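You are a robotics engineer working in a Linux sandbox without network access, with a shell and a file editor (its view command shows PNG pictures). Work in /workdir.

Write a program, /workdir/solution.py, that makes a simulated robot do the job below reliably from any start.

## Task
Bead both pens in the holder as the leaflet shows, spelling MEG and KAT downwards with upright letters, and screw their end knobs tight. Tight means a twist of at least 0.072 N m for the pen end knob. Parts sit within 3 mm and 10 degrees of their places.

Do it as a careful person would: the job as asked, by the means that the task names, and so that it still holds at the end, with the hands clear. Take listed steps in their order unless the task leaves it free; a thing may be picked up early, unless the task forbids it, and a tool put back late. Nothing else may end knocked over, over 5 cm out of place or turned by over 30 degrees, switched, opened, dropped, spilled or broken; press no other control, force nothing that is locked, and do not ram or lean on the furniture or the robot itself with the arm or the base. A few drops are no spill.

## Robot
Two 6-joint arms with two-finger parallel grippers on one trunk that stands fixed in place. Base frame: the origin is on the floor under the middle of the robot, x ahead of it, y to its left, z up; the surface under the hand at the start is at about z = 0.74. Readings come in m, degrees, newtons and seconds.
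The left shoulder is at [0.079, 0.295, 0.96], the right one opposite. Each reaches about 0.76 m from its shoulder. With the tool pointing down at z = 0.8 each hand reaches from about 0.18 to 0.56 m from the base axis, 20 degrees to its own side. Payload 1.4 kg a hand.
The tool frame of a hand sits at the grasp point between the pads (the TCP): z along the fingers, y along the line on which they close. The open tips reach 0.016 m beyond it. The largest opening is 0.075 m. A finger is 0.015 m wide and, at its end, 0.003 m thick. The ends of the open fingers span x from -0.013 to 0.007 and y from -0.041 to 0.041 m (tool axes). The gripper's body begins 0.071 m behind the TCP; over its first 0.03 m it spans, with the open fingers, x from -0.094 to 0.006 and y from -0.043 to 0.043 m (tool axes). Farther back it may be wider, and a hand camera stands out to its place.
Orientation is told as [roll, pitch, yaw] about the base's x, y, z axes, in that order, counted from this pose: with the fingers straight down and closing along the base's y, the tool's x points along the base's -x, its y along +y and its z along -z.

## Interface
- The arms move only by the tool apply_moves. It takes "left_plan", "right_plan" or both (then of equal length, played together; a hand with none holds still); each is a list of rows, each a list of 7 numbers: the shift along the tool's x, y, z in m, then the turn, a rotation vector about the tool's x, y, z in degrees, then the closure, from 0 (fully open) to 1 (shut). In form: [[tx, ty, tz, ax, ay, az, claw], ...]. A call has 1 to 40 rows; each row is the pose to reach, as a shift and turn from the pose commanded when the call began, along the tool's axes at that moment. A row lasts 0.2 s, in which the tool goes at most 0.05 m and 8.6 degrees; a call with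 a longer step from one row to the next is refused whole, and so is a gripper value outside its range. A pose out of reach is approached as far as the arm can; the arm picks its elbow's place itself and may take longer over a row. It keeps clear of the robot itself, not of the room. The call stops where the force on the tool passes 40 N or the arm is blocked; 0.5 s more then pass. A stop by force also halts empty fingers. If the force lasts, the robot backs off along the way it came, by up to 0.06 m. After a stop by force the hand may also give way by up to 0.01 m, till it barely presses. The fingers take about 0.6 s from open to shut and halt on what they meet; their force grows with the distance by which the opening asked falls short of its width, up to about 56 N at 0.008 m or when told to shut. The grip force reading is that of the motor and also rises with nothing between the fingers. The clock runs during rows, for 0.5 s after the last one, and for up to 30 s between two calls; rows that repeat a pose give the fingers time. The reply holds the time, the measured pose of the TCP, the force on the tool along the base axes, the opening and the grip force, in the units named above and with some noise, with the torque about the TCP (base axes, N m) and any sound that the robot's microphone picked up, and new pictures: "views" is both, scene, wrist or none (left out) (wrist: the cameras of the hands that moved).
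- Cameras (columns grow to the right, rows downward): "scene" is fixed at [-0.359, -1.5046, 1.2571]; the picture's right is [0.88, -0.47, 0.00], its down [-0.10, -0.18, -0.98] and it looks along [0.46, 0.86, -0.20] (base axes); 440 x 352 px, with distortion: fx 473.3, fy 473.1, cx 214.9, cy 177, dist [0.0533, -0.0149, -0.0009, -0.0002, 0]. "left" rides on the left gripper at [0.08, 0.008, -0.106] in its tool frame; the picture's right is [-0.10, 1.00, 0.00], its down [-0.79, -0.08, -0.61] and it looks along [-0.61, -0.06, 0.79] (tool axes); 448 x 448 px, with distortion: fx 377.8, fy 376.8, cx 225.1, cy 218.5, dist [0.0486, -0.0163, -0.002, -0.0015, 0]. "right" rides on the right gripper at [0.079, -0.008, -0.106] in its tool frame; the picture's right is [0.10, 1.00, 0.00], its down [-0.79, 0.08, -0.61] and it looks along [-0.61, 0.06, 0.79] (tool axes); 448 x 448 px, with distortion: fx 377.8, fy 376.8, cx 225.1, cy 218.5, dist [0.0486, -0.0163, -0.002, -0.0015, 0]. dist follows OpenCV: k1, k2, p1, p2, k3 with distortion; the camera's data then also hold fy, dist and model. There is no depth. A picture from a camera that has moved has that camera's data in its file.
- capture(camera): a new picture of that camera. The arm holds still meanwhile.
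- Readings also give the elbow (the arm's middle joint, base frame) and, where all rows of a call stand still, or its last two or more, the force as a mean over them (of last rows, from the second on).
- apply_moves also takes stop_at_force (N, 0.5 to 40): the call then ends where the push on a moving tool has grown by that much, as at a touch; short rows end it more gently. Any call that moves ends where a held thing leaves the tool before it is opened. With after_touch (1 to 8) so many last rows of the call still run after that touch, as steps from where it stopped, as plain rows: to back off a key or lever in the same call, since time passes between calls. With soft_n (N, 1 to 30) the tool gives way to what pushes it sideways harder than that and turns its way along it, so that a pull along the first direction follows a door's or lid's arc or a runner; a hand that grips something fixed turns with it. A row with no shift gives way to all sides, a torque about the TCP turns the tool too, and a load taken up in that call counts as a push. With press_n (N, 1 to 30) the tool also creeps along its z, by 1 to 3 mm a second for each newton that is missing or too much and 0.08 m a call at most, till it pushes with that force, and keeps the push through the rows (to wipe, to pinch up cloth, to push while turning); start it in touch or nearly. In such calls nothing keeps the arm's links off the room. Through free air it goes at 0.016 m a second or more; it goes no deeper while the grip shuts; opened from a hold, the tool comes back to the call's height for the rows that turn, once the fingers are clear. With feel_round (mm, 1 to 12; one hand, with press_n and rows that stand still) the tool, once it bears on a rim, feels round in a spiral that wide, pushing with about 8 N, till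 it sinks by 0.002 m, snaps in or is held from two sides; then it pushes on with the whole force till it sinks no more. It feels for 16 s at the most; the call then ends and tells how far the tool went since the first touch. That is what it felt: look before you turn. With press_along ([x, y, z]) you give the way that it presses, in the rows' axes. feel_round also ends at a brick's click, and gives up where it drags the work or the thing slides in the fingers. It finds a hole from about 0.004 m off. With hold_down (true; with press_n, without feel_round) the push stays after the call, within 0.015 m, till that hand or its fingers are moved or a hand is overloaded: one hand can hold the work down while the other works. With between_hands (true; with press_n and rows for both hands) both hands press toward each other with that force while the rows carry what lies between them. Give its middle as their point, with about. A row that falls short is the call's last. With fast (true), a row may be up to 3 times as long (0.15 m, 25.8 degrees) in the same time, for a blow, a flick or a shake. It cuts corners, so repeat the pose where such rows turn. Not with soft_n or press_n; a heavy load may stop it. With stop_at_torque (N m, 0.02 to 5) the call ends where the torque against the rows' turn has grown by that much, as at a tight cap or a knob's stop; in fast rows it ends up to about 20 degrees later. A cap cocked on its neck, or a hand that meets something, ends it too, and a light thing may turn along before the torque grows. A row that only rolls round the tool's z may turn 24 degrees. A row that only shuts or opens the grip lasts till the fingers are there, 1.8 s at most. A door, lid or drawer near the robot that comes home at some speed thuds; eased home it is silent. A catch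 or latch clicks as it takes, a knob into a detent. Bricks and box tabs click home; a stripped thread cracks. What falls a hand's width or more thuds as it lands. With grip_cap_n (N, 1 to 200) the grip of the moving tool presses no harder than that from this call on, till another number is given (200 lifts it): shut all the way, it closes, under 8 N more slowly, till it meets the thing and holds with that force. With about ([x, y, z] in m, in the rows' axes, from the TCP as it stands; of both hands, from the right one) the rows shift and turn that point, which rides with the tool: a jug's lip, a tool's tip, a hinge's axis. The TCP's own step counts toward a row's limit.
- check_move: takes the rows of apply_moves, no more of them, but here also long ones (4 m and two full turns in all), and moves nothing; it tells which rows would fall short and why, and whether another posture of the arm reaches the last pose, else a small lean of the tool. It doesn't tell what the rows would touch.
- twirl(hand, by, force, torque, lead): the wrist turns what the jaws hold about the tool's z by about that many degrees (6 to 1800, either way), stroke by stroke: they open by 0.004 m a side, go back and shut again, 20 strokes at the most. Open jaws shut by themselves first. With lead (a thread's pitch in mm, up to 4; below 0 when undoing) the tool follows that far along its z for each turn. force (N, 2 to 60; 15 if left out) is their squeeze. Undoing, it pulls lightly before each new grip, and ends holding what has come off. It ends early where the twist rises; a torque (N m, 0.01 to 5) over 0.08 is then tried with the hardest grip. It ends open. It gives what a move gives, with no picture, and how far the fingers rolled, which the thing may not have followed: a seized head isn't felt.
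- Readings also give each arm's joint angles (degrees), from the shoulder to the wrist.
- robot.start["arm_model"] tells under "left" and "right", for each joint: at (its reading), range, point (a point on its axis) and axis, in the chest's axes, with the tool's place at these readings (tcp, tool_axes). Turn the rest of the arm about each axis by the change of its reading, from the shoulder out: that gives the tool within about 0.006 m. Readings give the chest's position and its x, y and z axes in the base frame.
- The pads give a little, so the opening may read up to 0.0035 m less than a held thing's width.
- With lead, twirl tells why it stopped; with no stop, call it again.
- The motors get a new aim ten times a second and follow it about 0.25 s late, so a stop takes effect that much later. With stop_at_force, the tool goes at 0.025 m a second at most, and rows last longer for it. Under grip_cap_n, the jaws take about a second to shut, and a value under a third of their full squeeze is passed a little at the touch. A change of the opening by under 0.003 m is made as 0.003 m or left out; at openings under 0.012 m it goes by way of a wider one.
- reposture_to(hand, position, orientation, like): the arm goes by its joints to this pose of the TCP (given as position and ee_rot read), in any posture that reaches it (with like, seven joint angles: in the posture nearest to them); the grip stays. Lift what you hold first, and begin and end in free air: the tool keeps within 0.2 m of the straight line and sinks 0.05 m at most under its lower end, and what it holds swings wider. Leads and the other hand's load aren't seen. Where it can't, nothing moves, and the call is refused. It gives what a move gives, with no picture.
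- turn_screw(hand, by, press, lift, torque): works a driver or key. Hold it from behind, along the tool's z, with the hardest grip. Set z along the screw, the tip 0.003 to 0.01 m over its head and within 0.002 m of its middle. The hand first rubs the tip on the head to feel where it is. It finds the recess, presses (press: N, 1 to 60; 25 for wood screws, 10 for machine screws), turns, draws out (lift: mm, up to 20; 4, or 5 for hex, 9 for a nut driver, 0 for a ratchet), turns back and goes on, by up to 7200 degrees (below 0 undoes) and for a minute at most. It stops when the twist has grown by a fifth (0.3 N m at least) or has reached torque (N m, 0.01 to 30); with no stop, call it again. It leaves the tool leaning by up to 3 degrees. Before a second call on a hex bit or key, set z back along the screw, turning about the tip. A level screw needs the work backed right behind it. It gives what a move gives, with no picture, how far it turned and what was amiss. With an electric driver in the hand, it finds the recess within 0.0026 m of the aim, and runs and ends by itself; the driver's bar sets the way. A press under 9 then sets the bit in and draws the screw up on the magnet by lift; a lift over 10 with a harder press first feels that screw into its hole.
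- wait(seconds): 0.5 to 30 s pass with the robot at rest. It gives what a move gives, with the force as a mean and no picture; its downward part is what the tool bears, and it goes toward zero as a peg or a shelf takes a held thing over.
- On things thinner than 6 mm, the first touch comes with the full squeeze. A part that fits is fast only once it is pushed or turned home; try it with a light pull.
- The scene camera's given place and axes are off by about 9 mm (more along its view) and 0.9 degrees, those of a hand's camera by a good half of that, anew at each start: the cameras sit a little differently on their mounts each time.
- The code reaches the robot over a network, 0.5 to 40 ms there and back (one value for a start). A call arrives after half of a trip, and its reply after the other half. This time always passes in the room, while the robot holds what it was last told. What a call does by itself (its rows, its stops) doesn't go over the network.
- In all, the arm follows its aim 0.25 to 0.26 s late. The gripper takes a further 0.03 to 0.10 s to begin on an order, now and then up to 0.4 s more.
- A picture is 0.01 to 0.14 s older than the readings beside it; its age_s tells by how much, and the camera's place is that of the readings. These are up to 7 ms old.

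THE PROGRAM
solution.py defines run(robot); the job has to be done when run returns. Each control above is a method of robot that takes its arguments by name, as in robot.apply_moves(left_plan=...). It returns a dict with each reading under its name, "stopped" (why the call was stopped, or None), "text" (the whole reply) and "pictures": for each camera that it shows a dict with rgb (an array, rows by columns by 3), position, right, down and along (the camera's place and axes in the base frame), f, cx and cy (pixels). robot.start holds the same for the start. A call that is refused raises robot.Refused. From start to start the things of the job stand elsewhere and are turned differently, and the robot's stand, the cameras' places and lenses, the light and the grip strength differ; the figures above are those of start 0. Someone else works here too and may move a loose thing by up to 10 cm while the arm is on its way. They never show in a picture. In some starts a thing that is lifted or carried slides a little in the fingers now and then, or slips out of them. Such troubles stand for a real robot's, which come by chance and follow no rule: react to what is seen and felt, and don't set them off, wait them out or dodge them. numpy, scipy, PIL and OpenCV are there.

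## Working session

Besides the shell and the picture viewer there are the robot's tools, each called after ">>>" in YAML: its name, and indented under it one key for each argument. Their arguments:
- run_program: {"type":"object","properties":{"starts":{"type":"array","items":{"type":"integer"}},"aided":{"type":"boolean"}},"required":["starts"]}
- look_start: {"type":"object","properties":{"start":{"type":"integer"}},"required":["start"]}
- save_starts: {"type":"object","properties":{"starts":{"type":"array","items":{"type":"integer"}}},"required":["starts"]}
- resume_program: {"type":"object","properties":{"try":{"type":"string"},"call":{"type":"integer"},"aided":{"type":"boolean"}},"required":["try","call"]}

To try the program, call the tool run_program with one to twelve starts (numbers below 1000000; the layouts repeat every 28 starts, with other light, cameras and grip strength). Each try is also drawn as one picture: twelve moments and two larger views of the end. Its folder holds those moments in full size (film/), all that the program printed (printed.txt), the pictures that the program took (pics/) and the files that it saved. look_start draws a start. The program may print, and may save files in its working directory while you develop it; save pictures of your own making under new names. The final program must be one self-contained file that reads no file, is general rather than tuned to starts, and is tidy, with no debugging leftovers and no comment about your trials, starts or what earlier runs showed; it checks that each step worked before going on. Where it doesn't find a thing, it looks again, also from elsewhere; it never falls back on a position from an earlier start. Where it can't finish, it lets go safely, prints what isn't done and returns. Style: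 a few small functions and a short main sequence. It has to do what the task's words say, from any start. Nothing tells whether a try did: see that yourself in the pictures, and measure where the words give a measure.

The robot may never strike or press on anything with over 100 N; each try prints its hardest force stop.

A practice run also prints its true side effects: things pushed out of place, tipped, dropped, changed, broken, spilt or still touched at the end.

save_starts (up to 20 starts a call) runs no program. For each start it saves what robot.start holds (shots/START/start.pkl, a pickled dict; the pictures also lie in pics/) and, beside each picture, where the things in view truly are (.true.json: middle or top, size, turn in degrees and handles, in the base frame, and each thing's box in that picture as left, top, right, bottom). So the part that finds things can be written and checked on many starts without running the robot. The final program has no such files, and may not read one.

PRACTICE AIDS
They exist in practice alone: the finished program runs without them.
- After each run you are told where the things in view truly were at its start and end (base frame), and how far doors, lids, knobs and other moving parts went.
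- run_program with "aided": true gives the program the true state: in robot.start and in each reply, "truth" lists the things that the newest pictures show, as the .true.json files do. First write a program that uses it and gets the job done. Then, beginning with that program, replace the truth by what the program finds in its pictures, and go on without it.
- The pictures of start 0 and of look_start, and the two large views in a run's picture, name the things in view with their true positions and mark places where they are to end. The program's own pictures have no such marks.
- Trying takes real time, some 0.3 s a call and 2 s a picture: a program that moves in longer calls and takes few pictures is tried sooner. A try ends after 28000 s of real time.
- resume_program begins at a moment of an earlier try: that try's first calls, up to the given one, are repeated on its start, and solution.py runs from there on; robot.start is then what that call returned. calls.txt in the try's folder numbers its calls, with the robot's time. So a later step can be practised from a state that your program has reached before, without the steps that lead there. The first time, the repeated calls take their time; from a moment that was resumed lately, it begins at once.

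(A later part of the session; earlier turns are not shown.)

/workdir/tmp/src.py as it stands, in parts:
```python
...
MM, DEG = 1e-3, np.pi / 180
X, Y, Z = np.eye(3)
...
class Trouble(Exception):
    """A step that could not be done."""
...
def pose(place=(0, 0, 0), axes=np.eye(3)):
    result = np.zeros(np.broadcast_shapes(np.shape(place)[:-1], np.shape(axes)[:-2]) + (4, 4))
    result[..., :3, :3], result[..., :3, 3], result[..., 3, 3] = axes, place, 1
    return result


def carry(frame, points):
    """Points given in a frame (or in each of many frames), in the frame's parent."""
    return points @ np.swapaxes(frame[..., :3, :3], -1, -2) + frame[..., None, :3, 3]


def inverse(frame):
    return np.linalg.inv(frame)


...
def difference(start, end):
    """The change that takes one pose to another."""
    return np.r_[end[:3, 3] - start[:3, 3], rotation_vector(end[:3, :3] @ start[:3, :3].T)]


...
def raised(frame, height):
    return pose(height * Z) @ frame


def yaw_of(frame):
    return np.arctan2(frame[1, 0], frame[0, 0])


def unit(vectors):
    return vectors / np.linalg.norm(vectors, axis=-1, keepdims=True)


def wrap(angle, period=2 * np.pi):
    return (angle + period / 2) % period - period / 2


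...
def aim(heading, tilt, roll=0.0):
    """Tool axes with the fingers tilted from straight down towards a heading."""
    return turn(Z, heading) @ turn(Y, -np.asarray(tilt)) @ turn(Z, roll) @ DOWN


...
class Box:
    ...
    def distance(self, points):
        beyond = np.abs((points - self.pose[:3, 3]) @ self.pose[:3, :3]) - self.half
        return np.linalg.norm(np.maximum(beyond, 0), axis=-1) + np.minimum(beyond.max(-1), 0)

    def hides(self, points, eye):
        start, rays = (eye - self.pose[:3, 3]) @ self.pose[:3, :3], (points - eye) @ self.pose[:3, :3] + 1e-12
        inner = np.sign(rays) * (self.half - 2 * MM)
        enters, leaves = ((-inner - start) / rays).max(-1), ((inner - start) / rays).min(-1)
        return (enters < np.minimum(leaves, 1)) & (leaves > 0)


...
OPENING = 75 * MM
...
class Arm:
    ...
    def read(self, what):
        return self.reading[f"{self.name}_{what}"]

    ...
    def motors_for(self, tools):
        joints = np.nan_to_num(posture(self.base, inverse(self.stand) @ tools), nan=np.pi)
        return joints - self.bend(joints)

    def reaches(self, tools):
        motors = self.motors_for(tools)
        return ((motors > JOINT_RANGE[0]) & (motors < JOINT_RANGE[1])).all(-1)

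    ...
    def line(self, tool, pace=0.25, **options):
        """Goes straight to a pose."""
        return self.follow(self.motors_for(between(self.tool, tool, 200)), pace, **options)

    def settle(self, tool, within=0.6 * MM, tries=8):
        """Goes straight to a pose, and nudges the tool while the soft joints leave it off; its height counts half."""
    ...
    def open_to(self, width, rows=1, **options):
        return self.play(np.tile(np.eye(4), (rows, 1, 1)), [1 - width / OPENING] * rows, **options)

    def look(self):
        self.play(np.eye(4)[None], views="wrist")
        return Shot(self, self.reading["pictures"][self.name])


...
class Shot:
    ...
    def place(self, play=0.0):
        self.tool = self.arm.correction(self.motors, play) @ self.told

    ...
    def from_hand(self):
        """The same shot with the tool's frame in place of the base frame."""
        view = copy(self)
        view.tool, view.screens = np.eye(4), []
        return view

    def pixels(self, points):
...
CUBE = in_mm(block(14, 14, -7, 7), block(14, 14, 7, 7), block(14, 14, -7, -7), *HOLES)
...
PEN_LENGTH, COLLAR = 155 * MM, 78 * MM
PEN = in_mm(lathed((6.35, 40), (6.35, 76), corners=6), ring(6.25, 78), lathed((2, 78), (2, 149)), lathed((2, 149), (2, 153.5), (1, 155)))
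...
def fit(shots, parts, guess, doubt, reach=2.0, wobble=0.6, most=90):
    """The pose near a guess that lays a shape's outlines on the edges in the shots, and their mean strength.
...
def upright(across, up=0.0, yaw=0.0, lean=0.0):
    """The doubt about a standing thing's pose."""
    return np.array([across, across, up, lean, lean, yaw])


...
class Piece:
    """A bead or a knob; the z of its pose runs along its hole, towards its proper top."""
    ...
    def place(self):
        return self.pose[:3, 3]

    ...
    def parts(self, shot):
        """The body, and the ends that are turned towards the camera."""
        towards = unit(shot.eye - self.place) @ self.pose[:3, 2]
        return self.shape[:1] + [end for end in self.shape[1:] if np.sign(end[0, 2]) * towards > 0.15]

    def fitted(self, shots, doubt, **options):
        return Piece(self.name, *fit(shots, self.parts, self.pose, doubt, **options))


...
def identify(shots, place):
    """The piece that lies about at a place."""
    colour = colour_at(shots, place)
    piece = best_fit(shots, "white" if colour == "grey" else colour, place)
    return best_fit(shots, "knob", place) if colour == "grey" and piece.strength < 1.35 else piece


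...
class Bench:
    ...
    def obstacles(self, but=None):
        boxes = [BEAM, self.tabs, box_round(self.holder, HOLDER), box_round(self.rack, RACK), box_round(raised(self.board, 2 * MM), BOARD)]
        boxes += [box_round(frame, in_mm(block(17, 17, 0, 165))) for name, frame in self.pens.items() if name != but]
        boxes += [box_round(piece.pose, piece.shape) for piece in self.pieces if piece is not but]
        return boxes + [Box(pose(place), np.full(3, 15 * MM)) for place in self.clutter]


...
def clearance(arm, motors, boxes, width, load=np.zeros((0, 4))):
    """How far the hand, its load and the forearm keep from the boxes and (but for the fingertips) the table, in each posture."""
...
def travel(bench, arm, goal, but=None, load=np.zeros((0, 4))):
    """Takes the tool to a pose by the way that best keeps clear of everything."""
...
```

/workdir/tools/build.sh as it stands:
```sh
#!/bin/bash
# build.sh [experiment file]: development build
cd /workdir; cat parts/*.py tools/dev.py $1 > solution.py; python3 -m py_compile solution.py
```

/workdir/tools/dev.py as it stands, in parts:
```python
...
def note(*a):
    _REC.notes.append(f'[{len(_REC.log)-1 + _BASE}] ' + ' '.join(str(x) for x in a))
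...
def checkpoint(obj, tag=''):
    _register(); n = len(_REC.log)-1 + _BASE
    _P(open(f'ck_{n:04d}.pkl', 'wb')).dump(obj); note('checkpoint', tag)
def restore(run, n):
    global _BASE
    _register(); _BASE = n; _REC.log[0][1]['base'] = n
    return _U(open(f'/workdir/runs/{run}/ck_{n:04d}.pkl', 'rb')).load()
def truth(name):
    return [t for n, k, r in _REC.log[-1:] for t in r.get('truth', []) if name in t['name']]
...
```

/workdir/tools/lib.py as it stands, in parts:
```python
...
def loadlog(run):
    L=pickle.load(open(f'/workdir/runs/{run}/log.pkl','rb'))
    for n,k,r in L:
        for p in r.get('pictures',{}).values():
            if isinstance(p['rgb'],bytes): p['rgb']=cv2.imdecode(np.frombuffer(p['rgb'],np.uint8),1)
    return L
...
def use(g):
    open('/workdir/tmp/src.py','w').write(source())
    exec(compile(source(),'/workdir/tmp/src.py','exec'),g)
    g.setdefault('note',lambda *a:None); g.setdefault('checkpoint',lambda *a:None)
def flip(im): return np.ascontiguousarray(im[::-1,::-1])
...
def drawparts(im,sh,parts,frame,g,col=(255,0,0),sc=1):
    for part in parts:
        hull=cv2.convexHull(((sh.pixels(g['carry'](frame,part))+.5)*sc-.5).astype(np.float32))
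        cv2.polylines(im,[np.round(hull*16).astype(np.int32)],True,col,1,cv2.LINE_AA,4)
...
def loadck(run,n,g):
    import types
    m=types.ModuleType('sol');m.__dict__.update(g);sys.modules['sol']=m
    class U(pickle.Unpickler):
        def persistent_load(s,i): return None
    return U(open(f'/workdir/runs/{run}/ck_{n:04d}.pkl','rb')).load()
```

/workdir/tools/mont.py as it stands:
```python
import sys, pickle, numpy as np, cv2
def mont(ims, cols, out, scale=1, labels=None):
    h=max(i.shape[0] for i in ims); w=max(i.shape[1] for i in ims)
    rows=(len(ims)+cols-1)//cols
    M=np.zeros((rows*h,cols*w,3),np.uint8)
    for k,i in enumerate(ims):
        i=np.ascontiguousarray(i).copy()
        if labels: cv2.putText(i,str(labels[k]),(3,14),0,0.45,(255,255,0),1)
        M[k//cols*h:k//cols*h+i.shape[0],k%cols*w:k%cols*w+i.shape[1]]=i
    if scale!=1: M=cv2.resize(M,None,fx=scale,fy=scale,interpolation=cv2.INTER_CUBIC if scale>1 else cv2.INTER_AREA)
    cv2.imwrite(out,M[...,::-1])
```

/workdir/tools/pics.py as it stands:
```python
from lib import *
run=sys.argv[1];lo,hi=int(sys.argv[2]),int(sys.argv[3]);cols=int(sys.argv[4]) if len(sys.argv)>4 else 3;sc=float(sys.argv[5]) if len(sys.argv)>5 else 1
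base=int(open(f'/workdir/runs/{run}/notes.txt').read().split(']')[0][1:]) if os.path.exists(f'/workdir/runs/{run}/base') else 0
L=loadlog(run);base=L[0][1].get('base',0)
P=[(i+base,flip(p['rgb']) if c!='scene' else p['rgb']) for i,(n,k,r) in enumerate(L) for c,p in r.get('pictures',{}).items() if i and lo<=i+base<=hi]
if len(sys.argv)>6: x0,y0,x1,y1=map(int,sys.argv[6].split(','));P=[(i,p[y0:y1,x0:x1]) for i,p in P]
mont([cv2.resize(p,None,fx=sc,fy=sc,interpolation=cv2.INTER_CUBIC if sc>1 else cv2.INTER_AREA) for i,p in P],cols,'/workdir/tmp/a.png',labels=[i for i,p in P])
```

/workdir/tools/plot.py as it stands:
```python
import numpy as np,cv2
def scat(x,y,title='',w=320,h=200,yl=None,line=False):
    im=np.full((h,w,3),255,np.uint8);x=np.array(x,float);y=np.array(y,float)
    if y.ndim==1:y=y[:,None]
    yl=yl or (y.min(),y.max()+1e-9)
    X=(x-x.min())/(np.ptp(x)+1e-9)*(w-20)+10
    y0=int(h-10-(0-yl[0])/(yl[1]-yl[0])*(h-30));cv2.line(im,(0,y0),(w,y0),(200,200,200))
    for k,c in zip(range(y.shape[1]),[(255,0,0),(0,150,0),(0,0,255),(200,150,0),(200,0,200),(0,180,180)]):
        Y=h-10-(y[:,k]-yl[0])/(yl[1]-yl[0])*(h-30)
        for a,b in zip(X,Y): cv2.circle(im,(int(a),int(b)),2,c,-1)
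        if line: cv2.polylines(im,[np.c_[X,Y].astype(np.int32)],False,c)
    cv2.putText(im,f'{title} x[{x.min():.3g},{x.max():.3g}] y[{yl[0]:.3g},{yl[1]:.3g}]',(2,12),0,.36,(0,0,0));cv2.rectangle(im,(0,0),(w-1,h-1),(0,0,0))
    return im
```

```bash
cd /workdir && cat > parts/65_grasp.py <<'EOF'
# ---------------------------------------------------------------- looking closely and taking hold

# Points in the tool's frame: where a bead sits in the pads, and where things are seen well from near and from farther off.
PAD, NEAR, FAR = np.array([[2.3, 0, 10.2], [15, 0, 50], [-20, 0, 145]]) * MM
GAPE = 28 * MM


def tool_at(point, axes, pad=PAD):
    """The tool poses with some axes that put a point of the hand at a point in the room."""
    return pose(point - (axes @ pad[..., None])[..., 0], axes)


def all_ways(*choices):
    return [values.ravel() for values in np.meshgrid(*choices)]


def bearing(arm, place):
    return np.arctan2(*(place - arm.base)[1::-1])


def hindrance(bench, arm, tools, but=None, lift=20 * MM):
    """For each tool pose a cost that grows near other things, there and above; it is infinite where the hand cannot be."""
    pairs, costs = np.array([tools, raised(tools, lift)]), np.full(len(tools), np.inf)
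    usable = arm.reaches(pairs.reshape(-1, 4, 4)).reshape(2, -1).all(0)
    if usable.any():
        motors = arm.motors_for(pairs[:, usable].reshape(-1, 4, 4))
        gaps = clearance(arm, motors, bench.obstacles(but), GAPE).reshape(2, -1).min(0)
        costs[usable] = np.where(gaps > MM, 20 * np.exp(-gaps / (3 * MM)), np.inf)
    return costs


def look_round(bench, arm, place, spot=NEAR, sides=(-40, 40, 0)):
    """Shots of a place from several sides."""
    skews, tilts, scales = all_ways(np.arange(-90, 91, 10) * DEG, np.arange(0, 66, 5) * DEG, [1, 1.6, 2.4, 3.5])
    tools = tool_at(place, aim(bearing(arm, place) + skews, tilts), spot * scales[:, None])
    hidden = np.any([box.hides((tools @ arm.mount)[:, :3, 3], place) for box in bench.obstacles() if box.distance(place) > 8 * MM], 0)
    costs = 3 * hindrance(bench, arm, tools, lift=0) + 5 * hidden + np.abs(tilts - 20 * DEG) + scales
    if costs.min() == np.inf:
        raise Trouble(f"the {arm.name} hand cannot get a look at {place.round(2)}")
    shots, arm.claw = [], 0.4
    for side in sides:
        travel(bench, arm, tools[np.argmin(costs + 3 * np.abs(skews - side * DEG))])
        shots.append(arm.look())
    return shots


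EOF
cat > parts/70_pens.py <<'EOF'
EOF
cat > tools/e4.py <<'EOF'
def experiment(robot):
    bench,shots=restore('014_start55',142)
    a=bench.left;R={}
    a.line(raised(a.tool,.05))
    for name in ('red','black'):
        p=max((p for p in bench.pieces if p.name==name),key=lambda p:p.strength)
        sh=look_round(bench,a,p.place);q=identify(sh,p.place);note(name,q.name,q.place,(q.place-p.place)/MM,q.strength,truth(name)[:1])
        p.pose=q.pose;R[name]=dict(close=sh,piece=q)
        hs=yaw_of(p.pose)+np.arange(4)*np.pi/2 if p.shape is CUBE else np.arange(0,360,10)*DEG
        tools=tool_at(p.place,aim(hs,np.full(len(hs),35*DEG)));c=hindrance(bench,a,tools,p)+wrap(hs-bearing(a,p.place))**2;g=tools[np.argmin(c)];note(c.min())
        a.claw=1-GAPE/OPENING;travel(bench,a,raised(g,.02),but=p);s1=a.look();a.settle(g);s2=a.look()
        a.open_to(0);note('grip',a.read('grip_width'),a.read('grasp_force'));s3=a.look();a.line(raised(a.tool,.03));s4=a.look()
        R[name].update(grasp=[s1,s2,s3,s4])
        held=inverse(s2.tool)@p.pose
        pen=bench.pens['pink'];tip=carry(pen,PEN_LENGTH*Z[None])[0]
        H=[]
        for h,z in ((-50,.03),(20,.03),(0,.045),(0,.02),(0,.012)):
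            travel(bench,a,tool_at(tip+z*Z,aim(h*DEG,35*DEG)),but=p) if z>.025 else a.line(tool_at(tip+z*Z,aim(h*DEG,35*DEG)))
            H.append(a.look())
        R[name].update(hover=H)
        if name=='red':
            a.line(raised(a.tool,.03));travel(bench,a,raised(g,.02),but=p);a.settle(raised(g,.001));a.open_to(GAPE);a.line(raised(a.tool,.03))
    checkpoint((bench,R),'hover')
EOF
tools/build.sh tools/e4.py
```

```text
(no output)
```

>>> resume_program:
  try: "014_start55"
  call: 142
  aided: true

```text
start 55: the program ran to its end; ended at 243 s after 70 calls; force stops 0; side effects: pen teal bead is still touched; picture: runs/015_start55/film.png
truly, at the start (base frame, m): pink pen middle [0.515, 0.157, 0.823], turned -108.0 degrees; white round bead middle [0.567, 0.06, 0.747], turned -146.0 degrees; green letter bead middle [0.355, -0.295, 0.747], turned -132.0 degrees; yellow letter bead middle [0.387, -0.197, 0.747], turned 137.0 degrees; red letter bead middle [0.427, 0.03, 0.747], turned -63.0 degrees; white round bead middle [0.638, -0.191, 0.747], turned -88.0 degrees; teal pen middle [0.45, 0.181, 0.823], turned -108.0 degrees; black round bead middle [0.388, 0.043, 0.747], turned 13.0 degrees; blue letter bead middle [0.31, -0.137, 0.747], turned -61.0 degrees; purple letter bead middle [0.627, -0.027, 0.747], turned 167.0 degrees; orange letter bead middle [0.644, -0.326, 0.747], turned 63.0 degrees; black round bead middle [0.576, -0.079, 0.747], turned -62.0 degrees; pen end knob middle [0.478, -0.161, 0.756], turned 76.0 degrees; pen end knob middle [0.468, -0.244, 0.756], turned 90.0 degrees; pen rack middle [0.482, 0.168, 0.76], turned -108.0 degrees; teal round bead middle [0.507, -0.168, 0.755], turned 90.0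 degrees
truly, at the end (base frame, m): pink pen middle [0.506, 0.04, 0.823], turned -90.0 degrees; white round bead middle [0.567, 0.06, 0.747], turned -146.0 degrees; green letter bead middle [0.355, -0.295, 0.747], turned -132.0 degrees; yellow letter bead middle [0.387, -0.197, 0.747], turned 137.0 degrees; red letter bead middle [0.427, 0.031, 0.747], turned -64.0 degrees; white round bead middle [0.638, -0.191, 0.747], turned -88.0 degrees; teal pen middle [0.505, -0.04, 0.823], turned -90.0 degrees; black round bead middle [0.501, 0.038, 0.915], turned 54.0 degrees; blue letter bead middle [0.31, -0.137, 0.747], turned -61.0 degrees; purple letter bead middle [0.627, -0.027, 0.747], turned 167.0 degrees; orange letter bead middle [0.644, -0.326, 0.747], turned 63.0 degrees; black round bead middle [0.576, -0.079, 0.747], turned -62.0 degrees; pen end knob middle [0.478, -0.161, 0.756], turned 76.0 degrees; pen end knob middle [0.468, -0.244, 0.756], turned 90.0 degrees; pen rack middle [0.482, 0.167, 0.76], turned -107.0 degrees; teal round bead middle [0.507, -0.168, 0.755], turned 90.0 degrees
real 164 s; pictures 25
```

```bash
cd /workdir && cat runs/015_start55/notes.txt | cut -c1-300; cd tools; python3 pics.py 015_start55 142 182 4 0.85
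```

```text
[143] travel left [0.422 0.028 0.798] gap 5
[145] travel left [0.415 0.024 0.798] gap 16
[147] travel left [0.413 0.032 0.797] gap 20
[149] red red [0.4222 0.0254 0.7454] [-0.0762  0.5786 -0.8151] 1.663075813476593 [{'name': 'red letter bead', 'centre': [0.427, 0.03, 0.747], 'size': [0.014, 0.014, 0.014], 'yaw': -63.0, 'tilt': 0, 'foot_top_z': [0.74, 0.754]}]
[149] 1.8525536976149082
[149] travel left [0.42  0.029 0.775] gap 16
[155] grip 0.0133 51.2
[158] travel left [0.497 0.039 0.941] gap 13
[160] travel left [0.496 0.034 0.941] gap 17
[162] travel left [0.496 0.036 0.956] gap 17
[169] travel left [0.42  0.029 0.775] gap 12
[181] travel left [0.383 0.041 0.798] gap 17
[183] travel left [0.38  0.038 0.798] gap 34
[185] travel left [0.381 0.04  0.798] gap 32
[187] black black [0.3834 0.0392 0.7454] [ 0.0965  1.1294 -0.4661] 1.013083378309174 [{'name': 'black round bead', 'centre': [0.388, 0.043, 0.747], 'size': [0.017, 0.017, 0.014], 'yaw': 13.0, 'tilt': 0, 'foot_top_z': [0.74, 0.754]}]
[187] 0.018270041395823444
[187] travel left [0.38  0.042 0.775] gap 30
[199] grip 0.015 50.8
[202] travel left [0.497 0.039 0.941] gap 15
[204] travel left [0.496 0.034 0.941] gap 18
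[206] travel left [0.496 0.036 0.956] gap 19
[212] checkpoint hover
```

View /workdir/tmp/a.png

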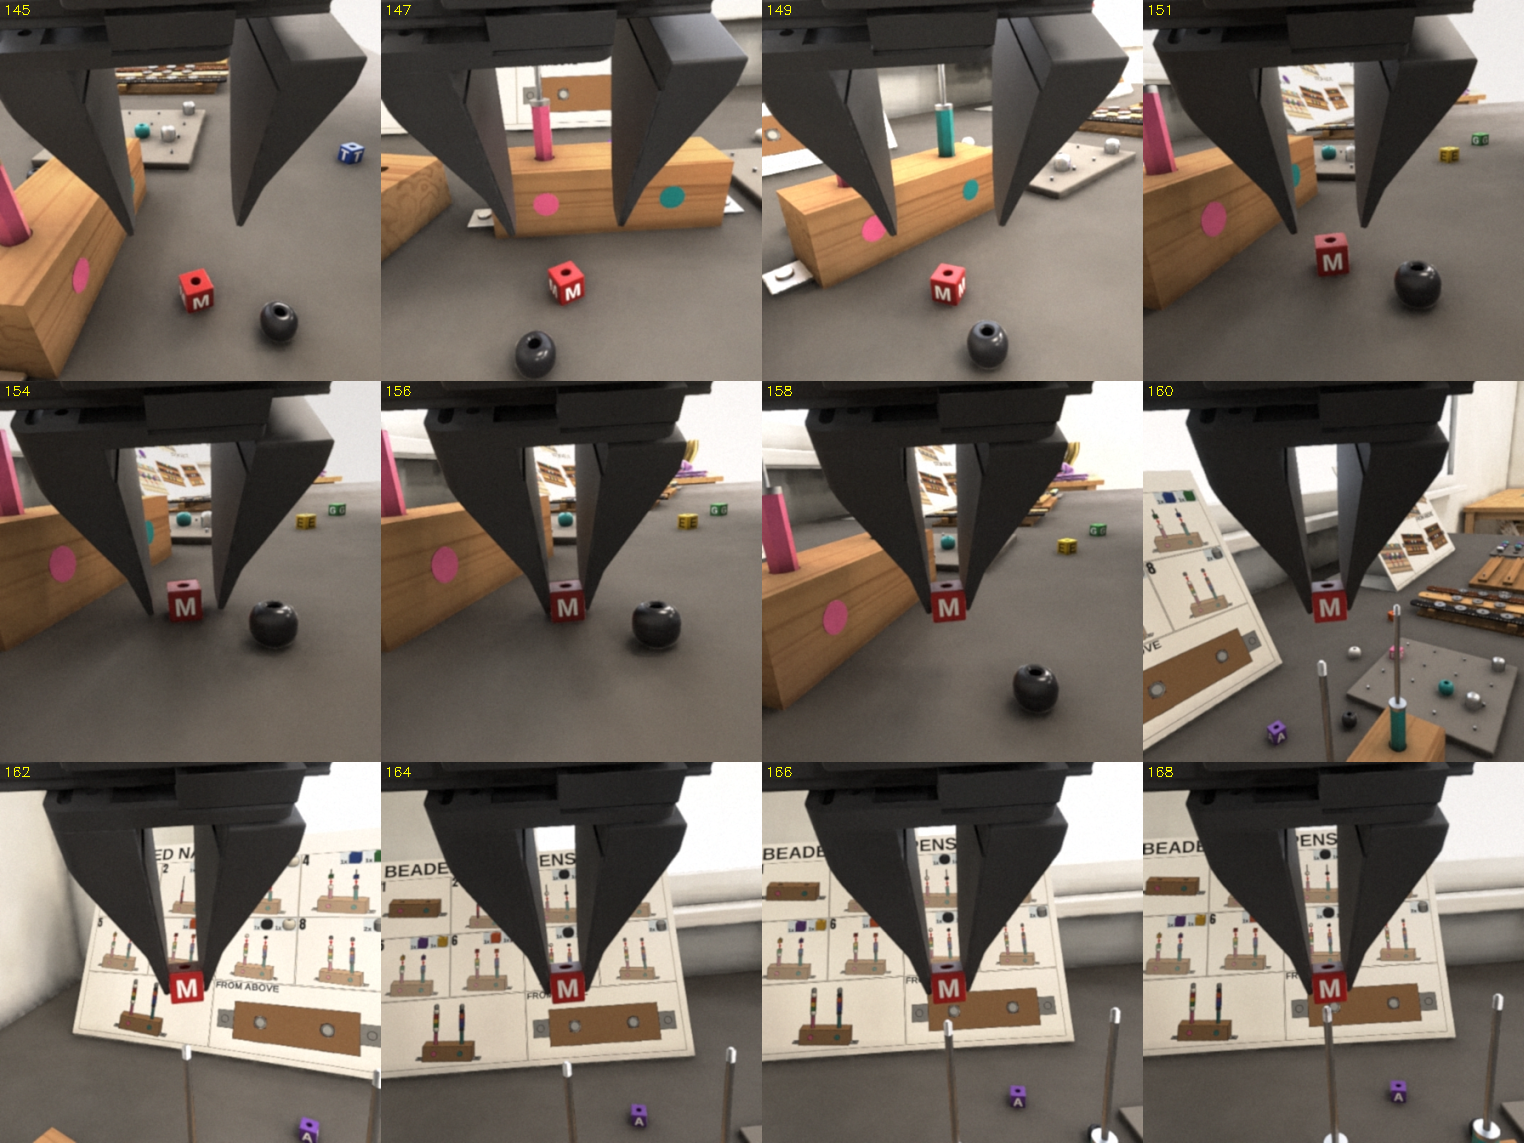

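```bash
cd /workdir/tools; cat > t34.py <<'EOF'
from lib import *
use(globals())
bench,R=loadck('015_start55',212,globals())
ims=[]
def crop(sh,pt,r=40,sc=4,parts=None,frame=None):
    u,v=np.round(sh.pixels(pt[None])[0]).astype(int)
    im=cv2.resize(sh.rgb,None,fx=sc,fy=sc,interpolation=cv2.INTER_CUBIC)
    if parts is not None: drawparts(im,sh,parts,frame,globals(),(0,255,0),sc)
    im=cv2.copyMakeBorder(im,r*sc,r*sc,r*sc,r*sc,0)
    return flip(im[v*sc:(v+2*r)*sc,u*sc:(u+2*r)*sc])
tip=carry(bench.pens['pink'],PEN_LENGTH*Z[None])[0]
for n in R:
    p=R[n]['piece']
    for s in R[n]['close'][:1]+R[n]['grasp'][1:3]: ims.append(crop(s,p.place))
    for s in R[n]['hover'][:1]+R[n]['hover'][3:4]: ims.append(crop(s.from_hand(),PAD))
for s in R['red']['hover']: ims.append(crop(s,tip,20,8))
mont(ims,5,'/workdir/tmp/a.png')
EOF
python3 t34.py
```

```text
(no output)
```

View /workdir/tmp/a.png

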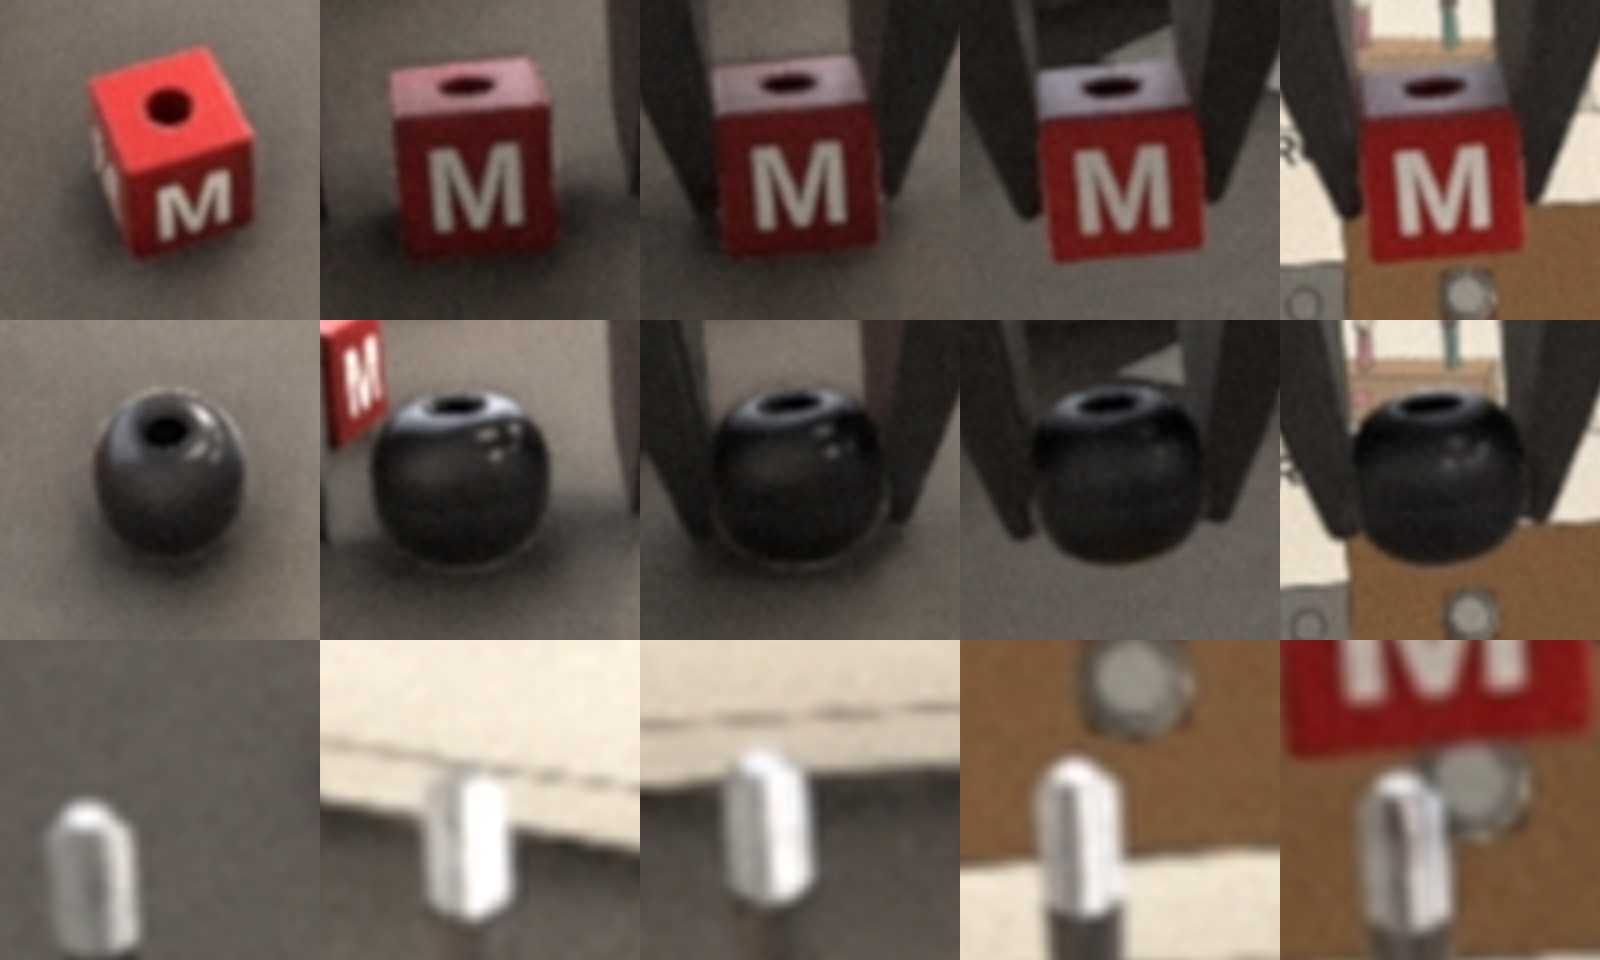

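```bash
cd /workdir/tools; cat > t35.py <<'EOF'
from lib import *
use(globals())
bench,R=loadck('015_start55',212,globals())
a=bench.left
ray=unit(PAD-a.mount[:3,3]);ac=np.cross(ray,Y)
print('ray',ray)
ims=[]
def crop(sh,pt,r=40,sc=4,parts=None,frame=None):
    u,v=np.round(sh.pixels(pt[None])[0]).astype(int)
    im=cv2.resize(sh.rgb,None,fx=sc,fy=sc,interpolation=cv2.INTER_CUBIC)
    if parts is not None: drawparts(im,sh,parts,frame,globals(),(0,255,0),sc)
    im=cv2.copyMakeBorder(im,r*sc,r*sc,r*sc,r*sc,0)
    return flip(im[v*sc:(v+2*r)*sc,u*sc:(u+2*r)*sc])
for n in R:
    p=R[n]['piece'];g=R[n]['grasp']
    q=p.fitted(R[n]['close']+g[:2],upright(MM,MM,2*DEG));print(n,'5 views',(q.place-p.place)/MM,q.strength)
    h0=inverse(g[1].tool)@q.pose
    print('prior',(h0[:3,3]-PAD)@np.c_[ray,Y,ac]/MM)
    for k,s in enumerate(g[1:]+R[n]['hover']):
        v=s.from_hand();v.clear=np.ones_like(s.clear)
        h=Piece(n,h0).fitted([v],np.r_[3*MM,3*MM,3*MM,2*DEG,4*DEG,2*DEG],reach=4,wobble=0)
        print(k,(h.place-PAD)@np.c_[ray,Y,ac]/MM,difference(h0,h.pose)[3:]/DEG,round(h.strength,2))
        if k in(0,2,3,4,6): ims.append(crop(v,PAD,parts=h.parts(v),frame=h.pose))
pen=bench.pens['pink']
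for n in R:
  H=R[n]['hover']
  for sel in ([0,1],[0,1,2],[0,1,2,3,4],[2,3,4],[2],[3],[4]):
    f,st=fit([H[i] for i in sel],PEN,pen,upright(1.5*MM,1.5*MM,0,1*DEG),reach=6)
    print(n,sel,carry(f,PEN_LENGTH*Z[None])[0]/MM,f[:3,3]/MM,round(st,2))
    if len(sel)==5 and n=='red':
        for s in H: ims.append(crop(s,carry(f,PEN_LENGTH*Z[None])[0],20,8,PEN,f))
mont(ims,5,'/workdir/tmp/a.png')
EOF
python3 t35.py
```

```text
ray [-0.5502 -0.0383  0.8342]
red 5 views [ 0.4402 -0.0782  0.0213] 1.569192472213679
prior [0.6666 0.3091 0.0487]
0 [1.8384 0.501  0.3291] [-0.1649 -0.0719 -0.8568] 1.4
1 [0.9337 0.0104 0.0343] [-0.1668  0.4439 -0.9801] 1.34
2 [ 1.2305 -0.0112  0.104 ] [-0.4534 -0.0508 -1.428 ] 1.43
3 [ 1.0842 -0.0324  0.1152] [-0.4737 -0.1392 -1.3213] 1.57
4 [ 1.439  -0.0562 -0.0205] [-0.2011  0.4649 -1.2985] 1.57
5 [ 2.6702 -0.2329 -0.0655] [-1.1079  1.2553 -0.6704] 1.64
6 [ 1.6112 -0.2108 -0.0892] [0.3734 1.0841 0.2193] 1.38
7 [ 1.4787 -0.243  -0.1869] [0.579  1.8554 0.3402] 1.34
black 5 views [ 0.597   0.2774 -0.05  ] 1.0773038035628861
prior [0.1754 0.4176 0.2358]
0 [1.1015 1.4834 0.172 ] [-0.5831  5.2636  0.1567] 1.28
1 [ 2.1992 -0.0546  0.3289] [ 0.5977  4.847  -0.3509] 0.8
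2 [-0.4865 -0.023   0.1834] [ 0.6375  5.1876 -0.3875] 1.02
3 [-0.8078  0.0117  0.1729] [ 1.0772  5.3157 -0.4623] 0.98
4 [-4.7518  0.0616  0.2553] [ 0.5472 13.0007  0.4341] 1.57
5 [-4.9418  0.0611  0.2414] [-0.2034 12.8256  0.8792] 1.56
6 [-3.7494 -0.0395  0.2779] [ 0.3877 13.5903  0.2306] 1.3
7 [-3.8128  0.0068  0.2867] [ 0.5555 13.5615  0.0071] 1.34
red [0, 1] [502.8637  37.2351 899.7046] [500.4035  36.8853 744.7246] 0.91
red [0, 1, 2] [502.8844  37.2718 899.8694] [500.4029  36.9433 744.8896] 0.93
red [0, 1, 2, 3, 4] [502.7887  37.2906 900.0559] [500.6323  37.0076 745.0711] 0.97
red [2, 3, 4] [500.1949  37.3566 901.7494] [500.8079  36.987  746.7511] 1.01
red [2] [500.2421  37.3422 902.2686] [499.8186  36.5861 747.271 ] 0.99
red [3] [499.187   37.6139 902.4912] [499.6911  37.0302 747.4932] 0.95
red [4] [498.0851  37.2157 902.1598] [500.4215  36.713  747.1782] 1.07
black [0, 1] [501.8381  36.6288 900.2201] [499.5878  35.8808 745.2383] 0.95
black [0, 1, 2] [501.7902  37.0119 900.591 ] [499.5017  36.3512 745.6093] 0.93
black [0, 1, 2, 3, 4] [501.7538  37.1681 900.7792] [500.4323  36.7193 745.7855] 0.97
black [2, 3, 4] [499.618   37.4483 902.2174] [501.1746  37.0322 747.2258] 1.0
black [2] [500.5691  37.5314 901.9701] [499.9781  36.7668 746.9731] 0.9
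black [3] [499.2608  37.1691 902.5402] [499.6667  36.9138 747.5409] 0.9
black [4] [498.1696  37.6023 902.386 ] [500.9464  37.0914 747.4117] 1.12
```

View /workdir/tmp/a.png

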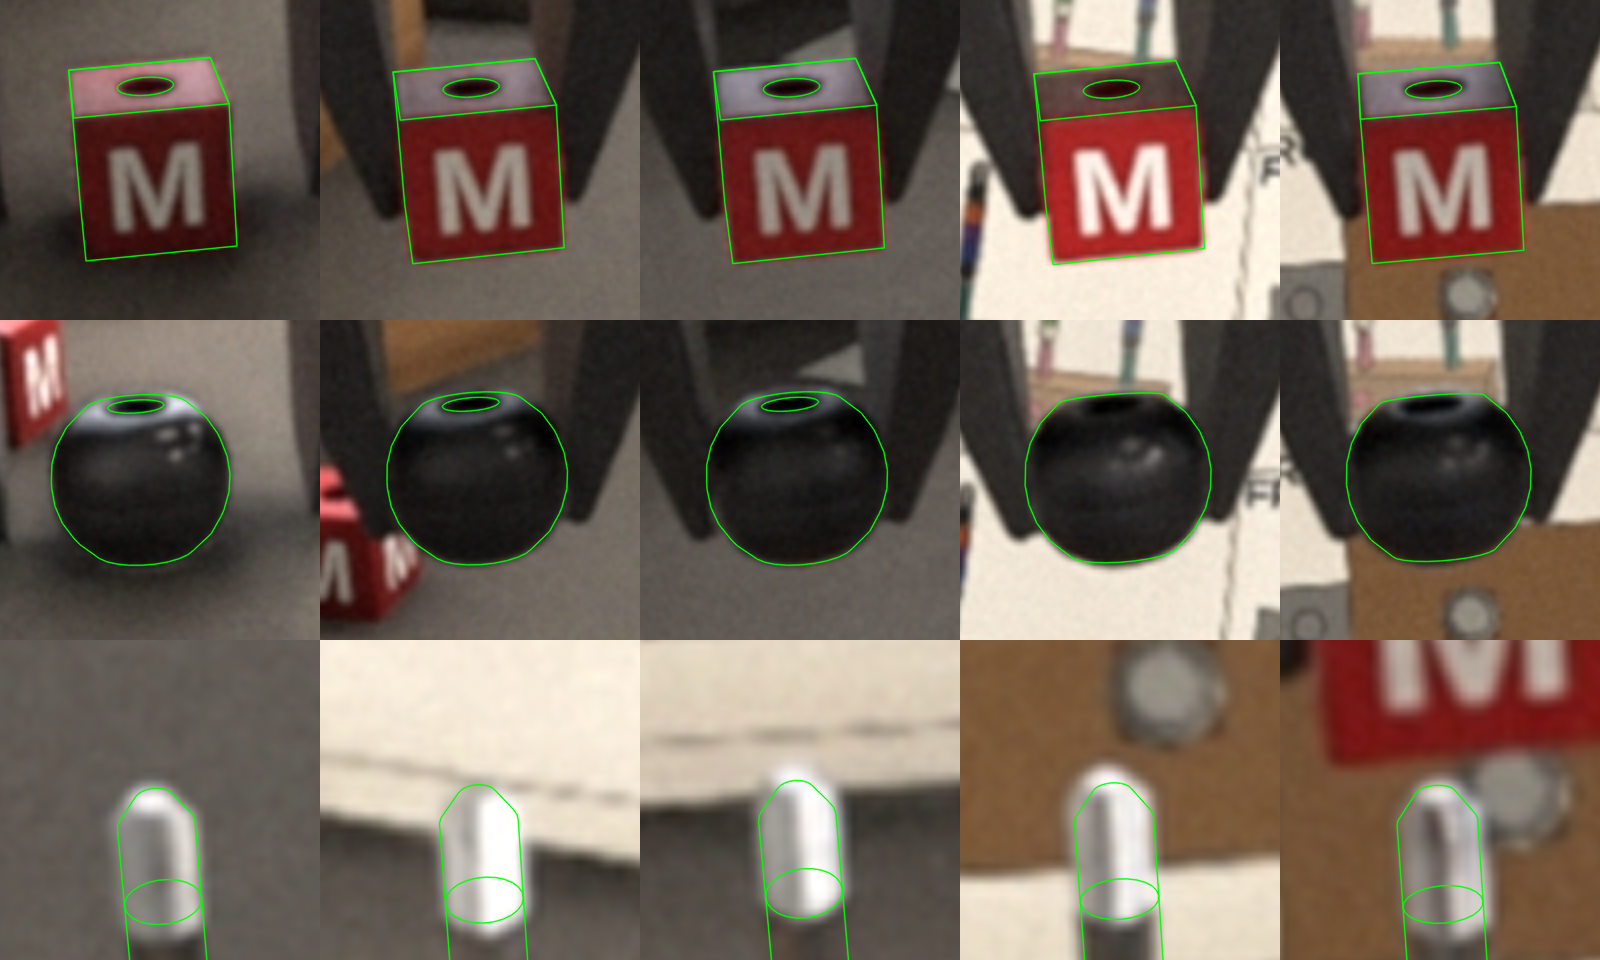

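```bash
cd /workdir/tools; cat > t36.py <<'EOF'
from lib import *
use(globals())
bench,R=loadck('015_start55',212,globals())
a=bench.left
L=loadlog('015_start55')
for i,(n,k,r) in enumerate(L):
    if 'left' in r.get('pictures',{}) and i:
        a.reading=r
        T={t['name']:t for t in r['truth']}
        pad=carry(a.tool,PAD[None])[0]
        out=[]
        for t in r['truth']:
            if np.linalg.norm(np.array(t['centre'])-pad)<.015: out.append((t['name'],(np.array(t['centre'])-pad)/MM,t['tilt'],t['yaw']))
            if t['name']=='pink pen' and pad[2]>.85: out.append((t['centre'],t['tilt']))
        print(i+142,pad/MM,r['left_grip_width'],out)
EOF
python3 t36.py
```

```text
145 [424.3375  24.8003 790.7725] 0.0452 []
147 [415.9261  23.736  787.6119] 0.0452 []
149 [413.7433  31.7459 788.244 ] 0.0452 []
151 [422.9966  26.212  762.8132] 0.0282 []
154 [422.106   25.8159 745.6416] 0.0279 [('red letter bead', array([4.894 , 4.1841, 1.3584]), 0, -63.0)]
156 [422.6213  25.6464 745.8164] 0.0133 [('red letter bead', array([4.3787, 4.3536, 1.1836]), 0, -64.0)]
158 [422.3063  24.8508 772.641 ] 0.0133 [('red letter bead', array([3.6937, 5.1492, 0.359 ]), 0, -64.0)]
160 [496.4881  37.0687 932.4199] 0.0133 [([0.506, 0.04, 0.823], 1), ('red letter bead', array([2.5119, 3.9313, 1.5801]), 0, -49.0)]
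162 [502.0269  35.0121 932.9989] 0.0133 [([0.506, 0.04, 0.823], 1), ('red letter bead', array([0.9731, 1.9879, 1.0011]), 0, 21.0)]
164 [501.3038  34.259  942.9761] 0.0133 [([0.506, 0.04, 0.823], 1), ('red letter bead', array([0.6962, 2.741 , 1.0239]), 1, 1.0)]
166 [498.8943  36.5795 922.0686] 0.0133 [([0.506, 0.04, 0.823], 1), ('red letter bead', array([1.1057, 2.4205, 0.9314]), 0, 1.0)]
168 [499.559   35.6304 913.7555] 0.0133 [([0.506, 0.04, 0.823], 1), ('red letter bead', array([1.441 , 3.3696, 1.2445]), 0, 1.0)]
183 [383.9045  39.0261 789.9742] 0.0452 []
185 [379.9588  38.5325 787.0788] 0.0452 []
187 [382.5335  41.3102 787.1568] 0.0452 []
189 [384.6614  37.1243 766.5776] 0.0282 []
198 [383.555   39.3658 745.213 ] 0.0282 [('black round bead', array([4.445 , 3.6342, 1.787 ]), 0, 13.0)]
200 [383.7608  38.8883 745.1987] 0.015 [('black round bead', array([3.2392, 3.1117, 1.8013]), 2, 14.0)]
202 [382.3469  42.0996 770.5891] 0.015 [('black round bead', array([2.6531, 3.9004, 0.4109]), 2, 14.0)]
204 [496.8817  36.7748 933.3863] 0.015 [([0.506, 0.04, 0.823], 1), ('black round bead', array([3.1183, 6.2252, 1.6137]), 2, 4.0)]
206 [501.5783  35.5573 934.5394] 0.015 [([0.506, 0.04, 0.823], 1), ('black round bead', array([1.4217, 2.4427, 1.4606]), 2, 73.0)]
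208 [500.9119  35.3416 939.9502] 0.015 [([0.506, 0.04, 0.823], 1), ('black round bead', array([1.0881, 2.6584, 1.0498]), 2, 54.0)]
210 [499.4034  35.8564 922.7682] 0.015 [([0.506, 0.04, 0.823], 1), ('black round bead', array([1.5966, 3.1436, 1.2318]), 2, 54.0)]
212 [499.7065  35.6738 913.177 ] 0.015 [([0.506, 0.04, 0.823], 1), ('black round bead', array([1.2935, 2.3262, 1.823 ]), 2, 54.0)]
```

```bash
cd /workdir
cat > tools/e5.py <<'EOF'
def experiment(robot):
    bench,R=restore('015_start55',212)
    a,w=bench.left,bench.right
    tip=carry(bench.pens['pink'],PEN_LENGTH*Z[None])[0]+.008*Z
    S=[]
    w.claw=0
    for h,t,d in ((45,50,.22),(60,50,.22),(60,60,.26),(75,55,.26),(60,40,.2)):
        spot=w.mount[:3,3]+d*unit(np.array([-.5,0,.86]))
        g=tool_at(tip,aim(h*DEG,t*DEG),spot);note(h,t,d,g[:3,3],w.reaches(g[None]))
        if not w.reaches(g[None])[0]: continue
        travel(bench,w,g);S.append(w.look())
    checkpoint((bench,R,S,a.look()),'watch')
EOF
tools/build.sh tools/e5.py
```

```text
(no output)
```

>>> resume_program:
  try: "015_start55"
  call: 212
  aided: true

```text
start 55: the program ran to its end; ended at 254 s after 11 calls; force stops 0; side effects: pen teal bead is still touched; picture: runs/016_start55/film.png
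truly, at the start (base frame, m): pink pen middle [0.515, 0.157, 0.823], turned -108.0 degrees; white round bead middle [0.567, 0.06, 0.747], turned -146.0 degrees; green letter bead middle [0.355, -0.295, 0.747], turned -132.0 degrees; yellow letter bead middle [0.387, -0.197, 0.747], turned 137.0 degrees; red letter bead middle [0.427, 0.03, 0.747], turned -63.0 degrees; white round bead middle [0.638, -0.191, 0.747], turned -88.0 degrees; teal pen middle [0.45, 0.181, 0.823], turned -108.0 degrees; black round bead middle [0.388, 0.043, 0.747], turned 13.0 degrees; blue letter bead middle [0.31, -0.137, 0.747], turned -61.0 degrees; purple letter bead middle [0.627, -0.027, 0.747], turned 167.0 degrees; orange letter bead middle [0.644, -0.326, 0.747], turned 63.0 degrees; black round bead middle [0.576, -0.079, 0.747], turned -62.0 degrees; pen end knob middle [0.478, -0.161, 0.756], turned 76.0 degrees; pen end knob middle [0.468, -0.244, 0.756], turned 90.0 degrees; pen rack middle [0.482, 0.168, 0.76], turned -108.0 degrees; teal round bead middle [0.507, -0.168, 0.755], turned 90.0 degrees
truly, at the end (base frame, m): pink pen middle [0.506, 0.04, 0.823], turned -90.0 degrees; white round bead middle [0.567, 0.06, 0.747], turned -146.0 degrees; green letter bead middle [0.355, -0.295, 0.747], turned -132.0 degrees; yellow letter bead middle [0.387, -0.197, 0.747], turned 137.0 degrees; red letter bead middle [0.427, 0.031, 0.747], turned -64.0 degrees; white round bead middle [0.638, -0.191, 0.747], turned -88.0 degrees; teal pen middle [0.505, -0.04, 0.823], turned -90.0 degrees; black round bead middle [0.501, 0.039, 0.915], turned 54.0 degrees; blue letter bead middle [0.31, -0.137, 0.747], turned -61.0 degrees; purple letter bead middle [0.627, -0.027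, 0.747], turned 167.0 degrees; orange letter bead middle [0.644, -0.326, 0.747], turned 63.0 degrees; black round bead middle [0.576, -0.079, 0.747], turned -62.0 degrees; pen end knob middle [0.478, -0.161, 0.756], turned 76.0 degrees; pen end knob middle [0.468, -0.244, 0.756], turned 90.0 degrees; pen rack middle [0.482, 0.167, 0.76], turned -107.0 degrees; teal round bead middle [0.507, -0.168, 0.755], turned 90.0 degrees
real 24 s; pictures 7
```

```bash
cd /workdir && cat runs/016_start55/notes.txt | cut -c1-300; cd tools; python3 pics.py 016_start55 213 240 3 1.15
```

```text
[212] 45 50 0.22 [ 0.4408 -0.0195  0.9315] [ True]
[212] travel right [ 0.441 -0.019  0.932] gap 22
[214] 60 50 0.22 [ 0.4571 -0.0329  0.9315] [ True]
[214] travel right [ 0.457 -0.033  0.932] gap 7
[216] 60 60 0.26 [ 0.4357 -0.0698  0.9171] [ True]
[216] travel right [ 0.436 -0.07   0.917] gap 21
[218] 75 55 0.26 [ 0.4655 -0.0817  0.9278] [ True]
[218] travel right [ 0.466 -0.082  0.928] gap 21
[220] 60 40 0.2 [ 0.469  -0.0121  0.9384] [ True]
[220] travel right [ 0.469 -0.012  0.938] gap 12
[223] checkpoint watch
```

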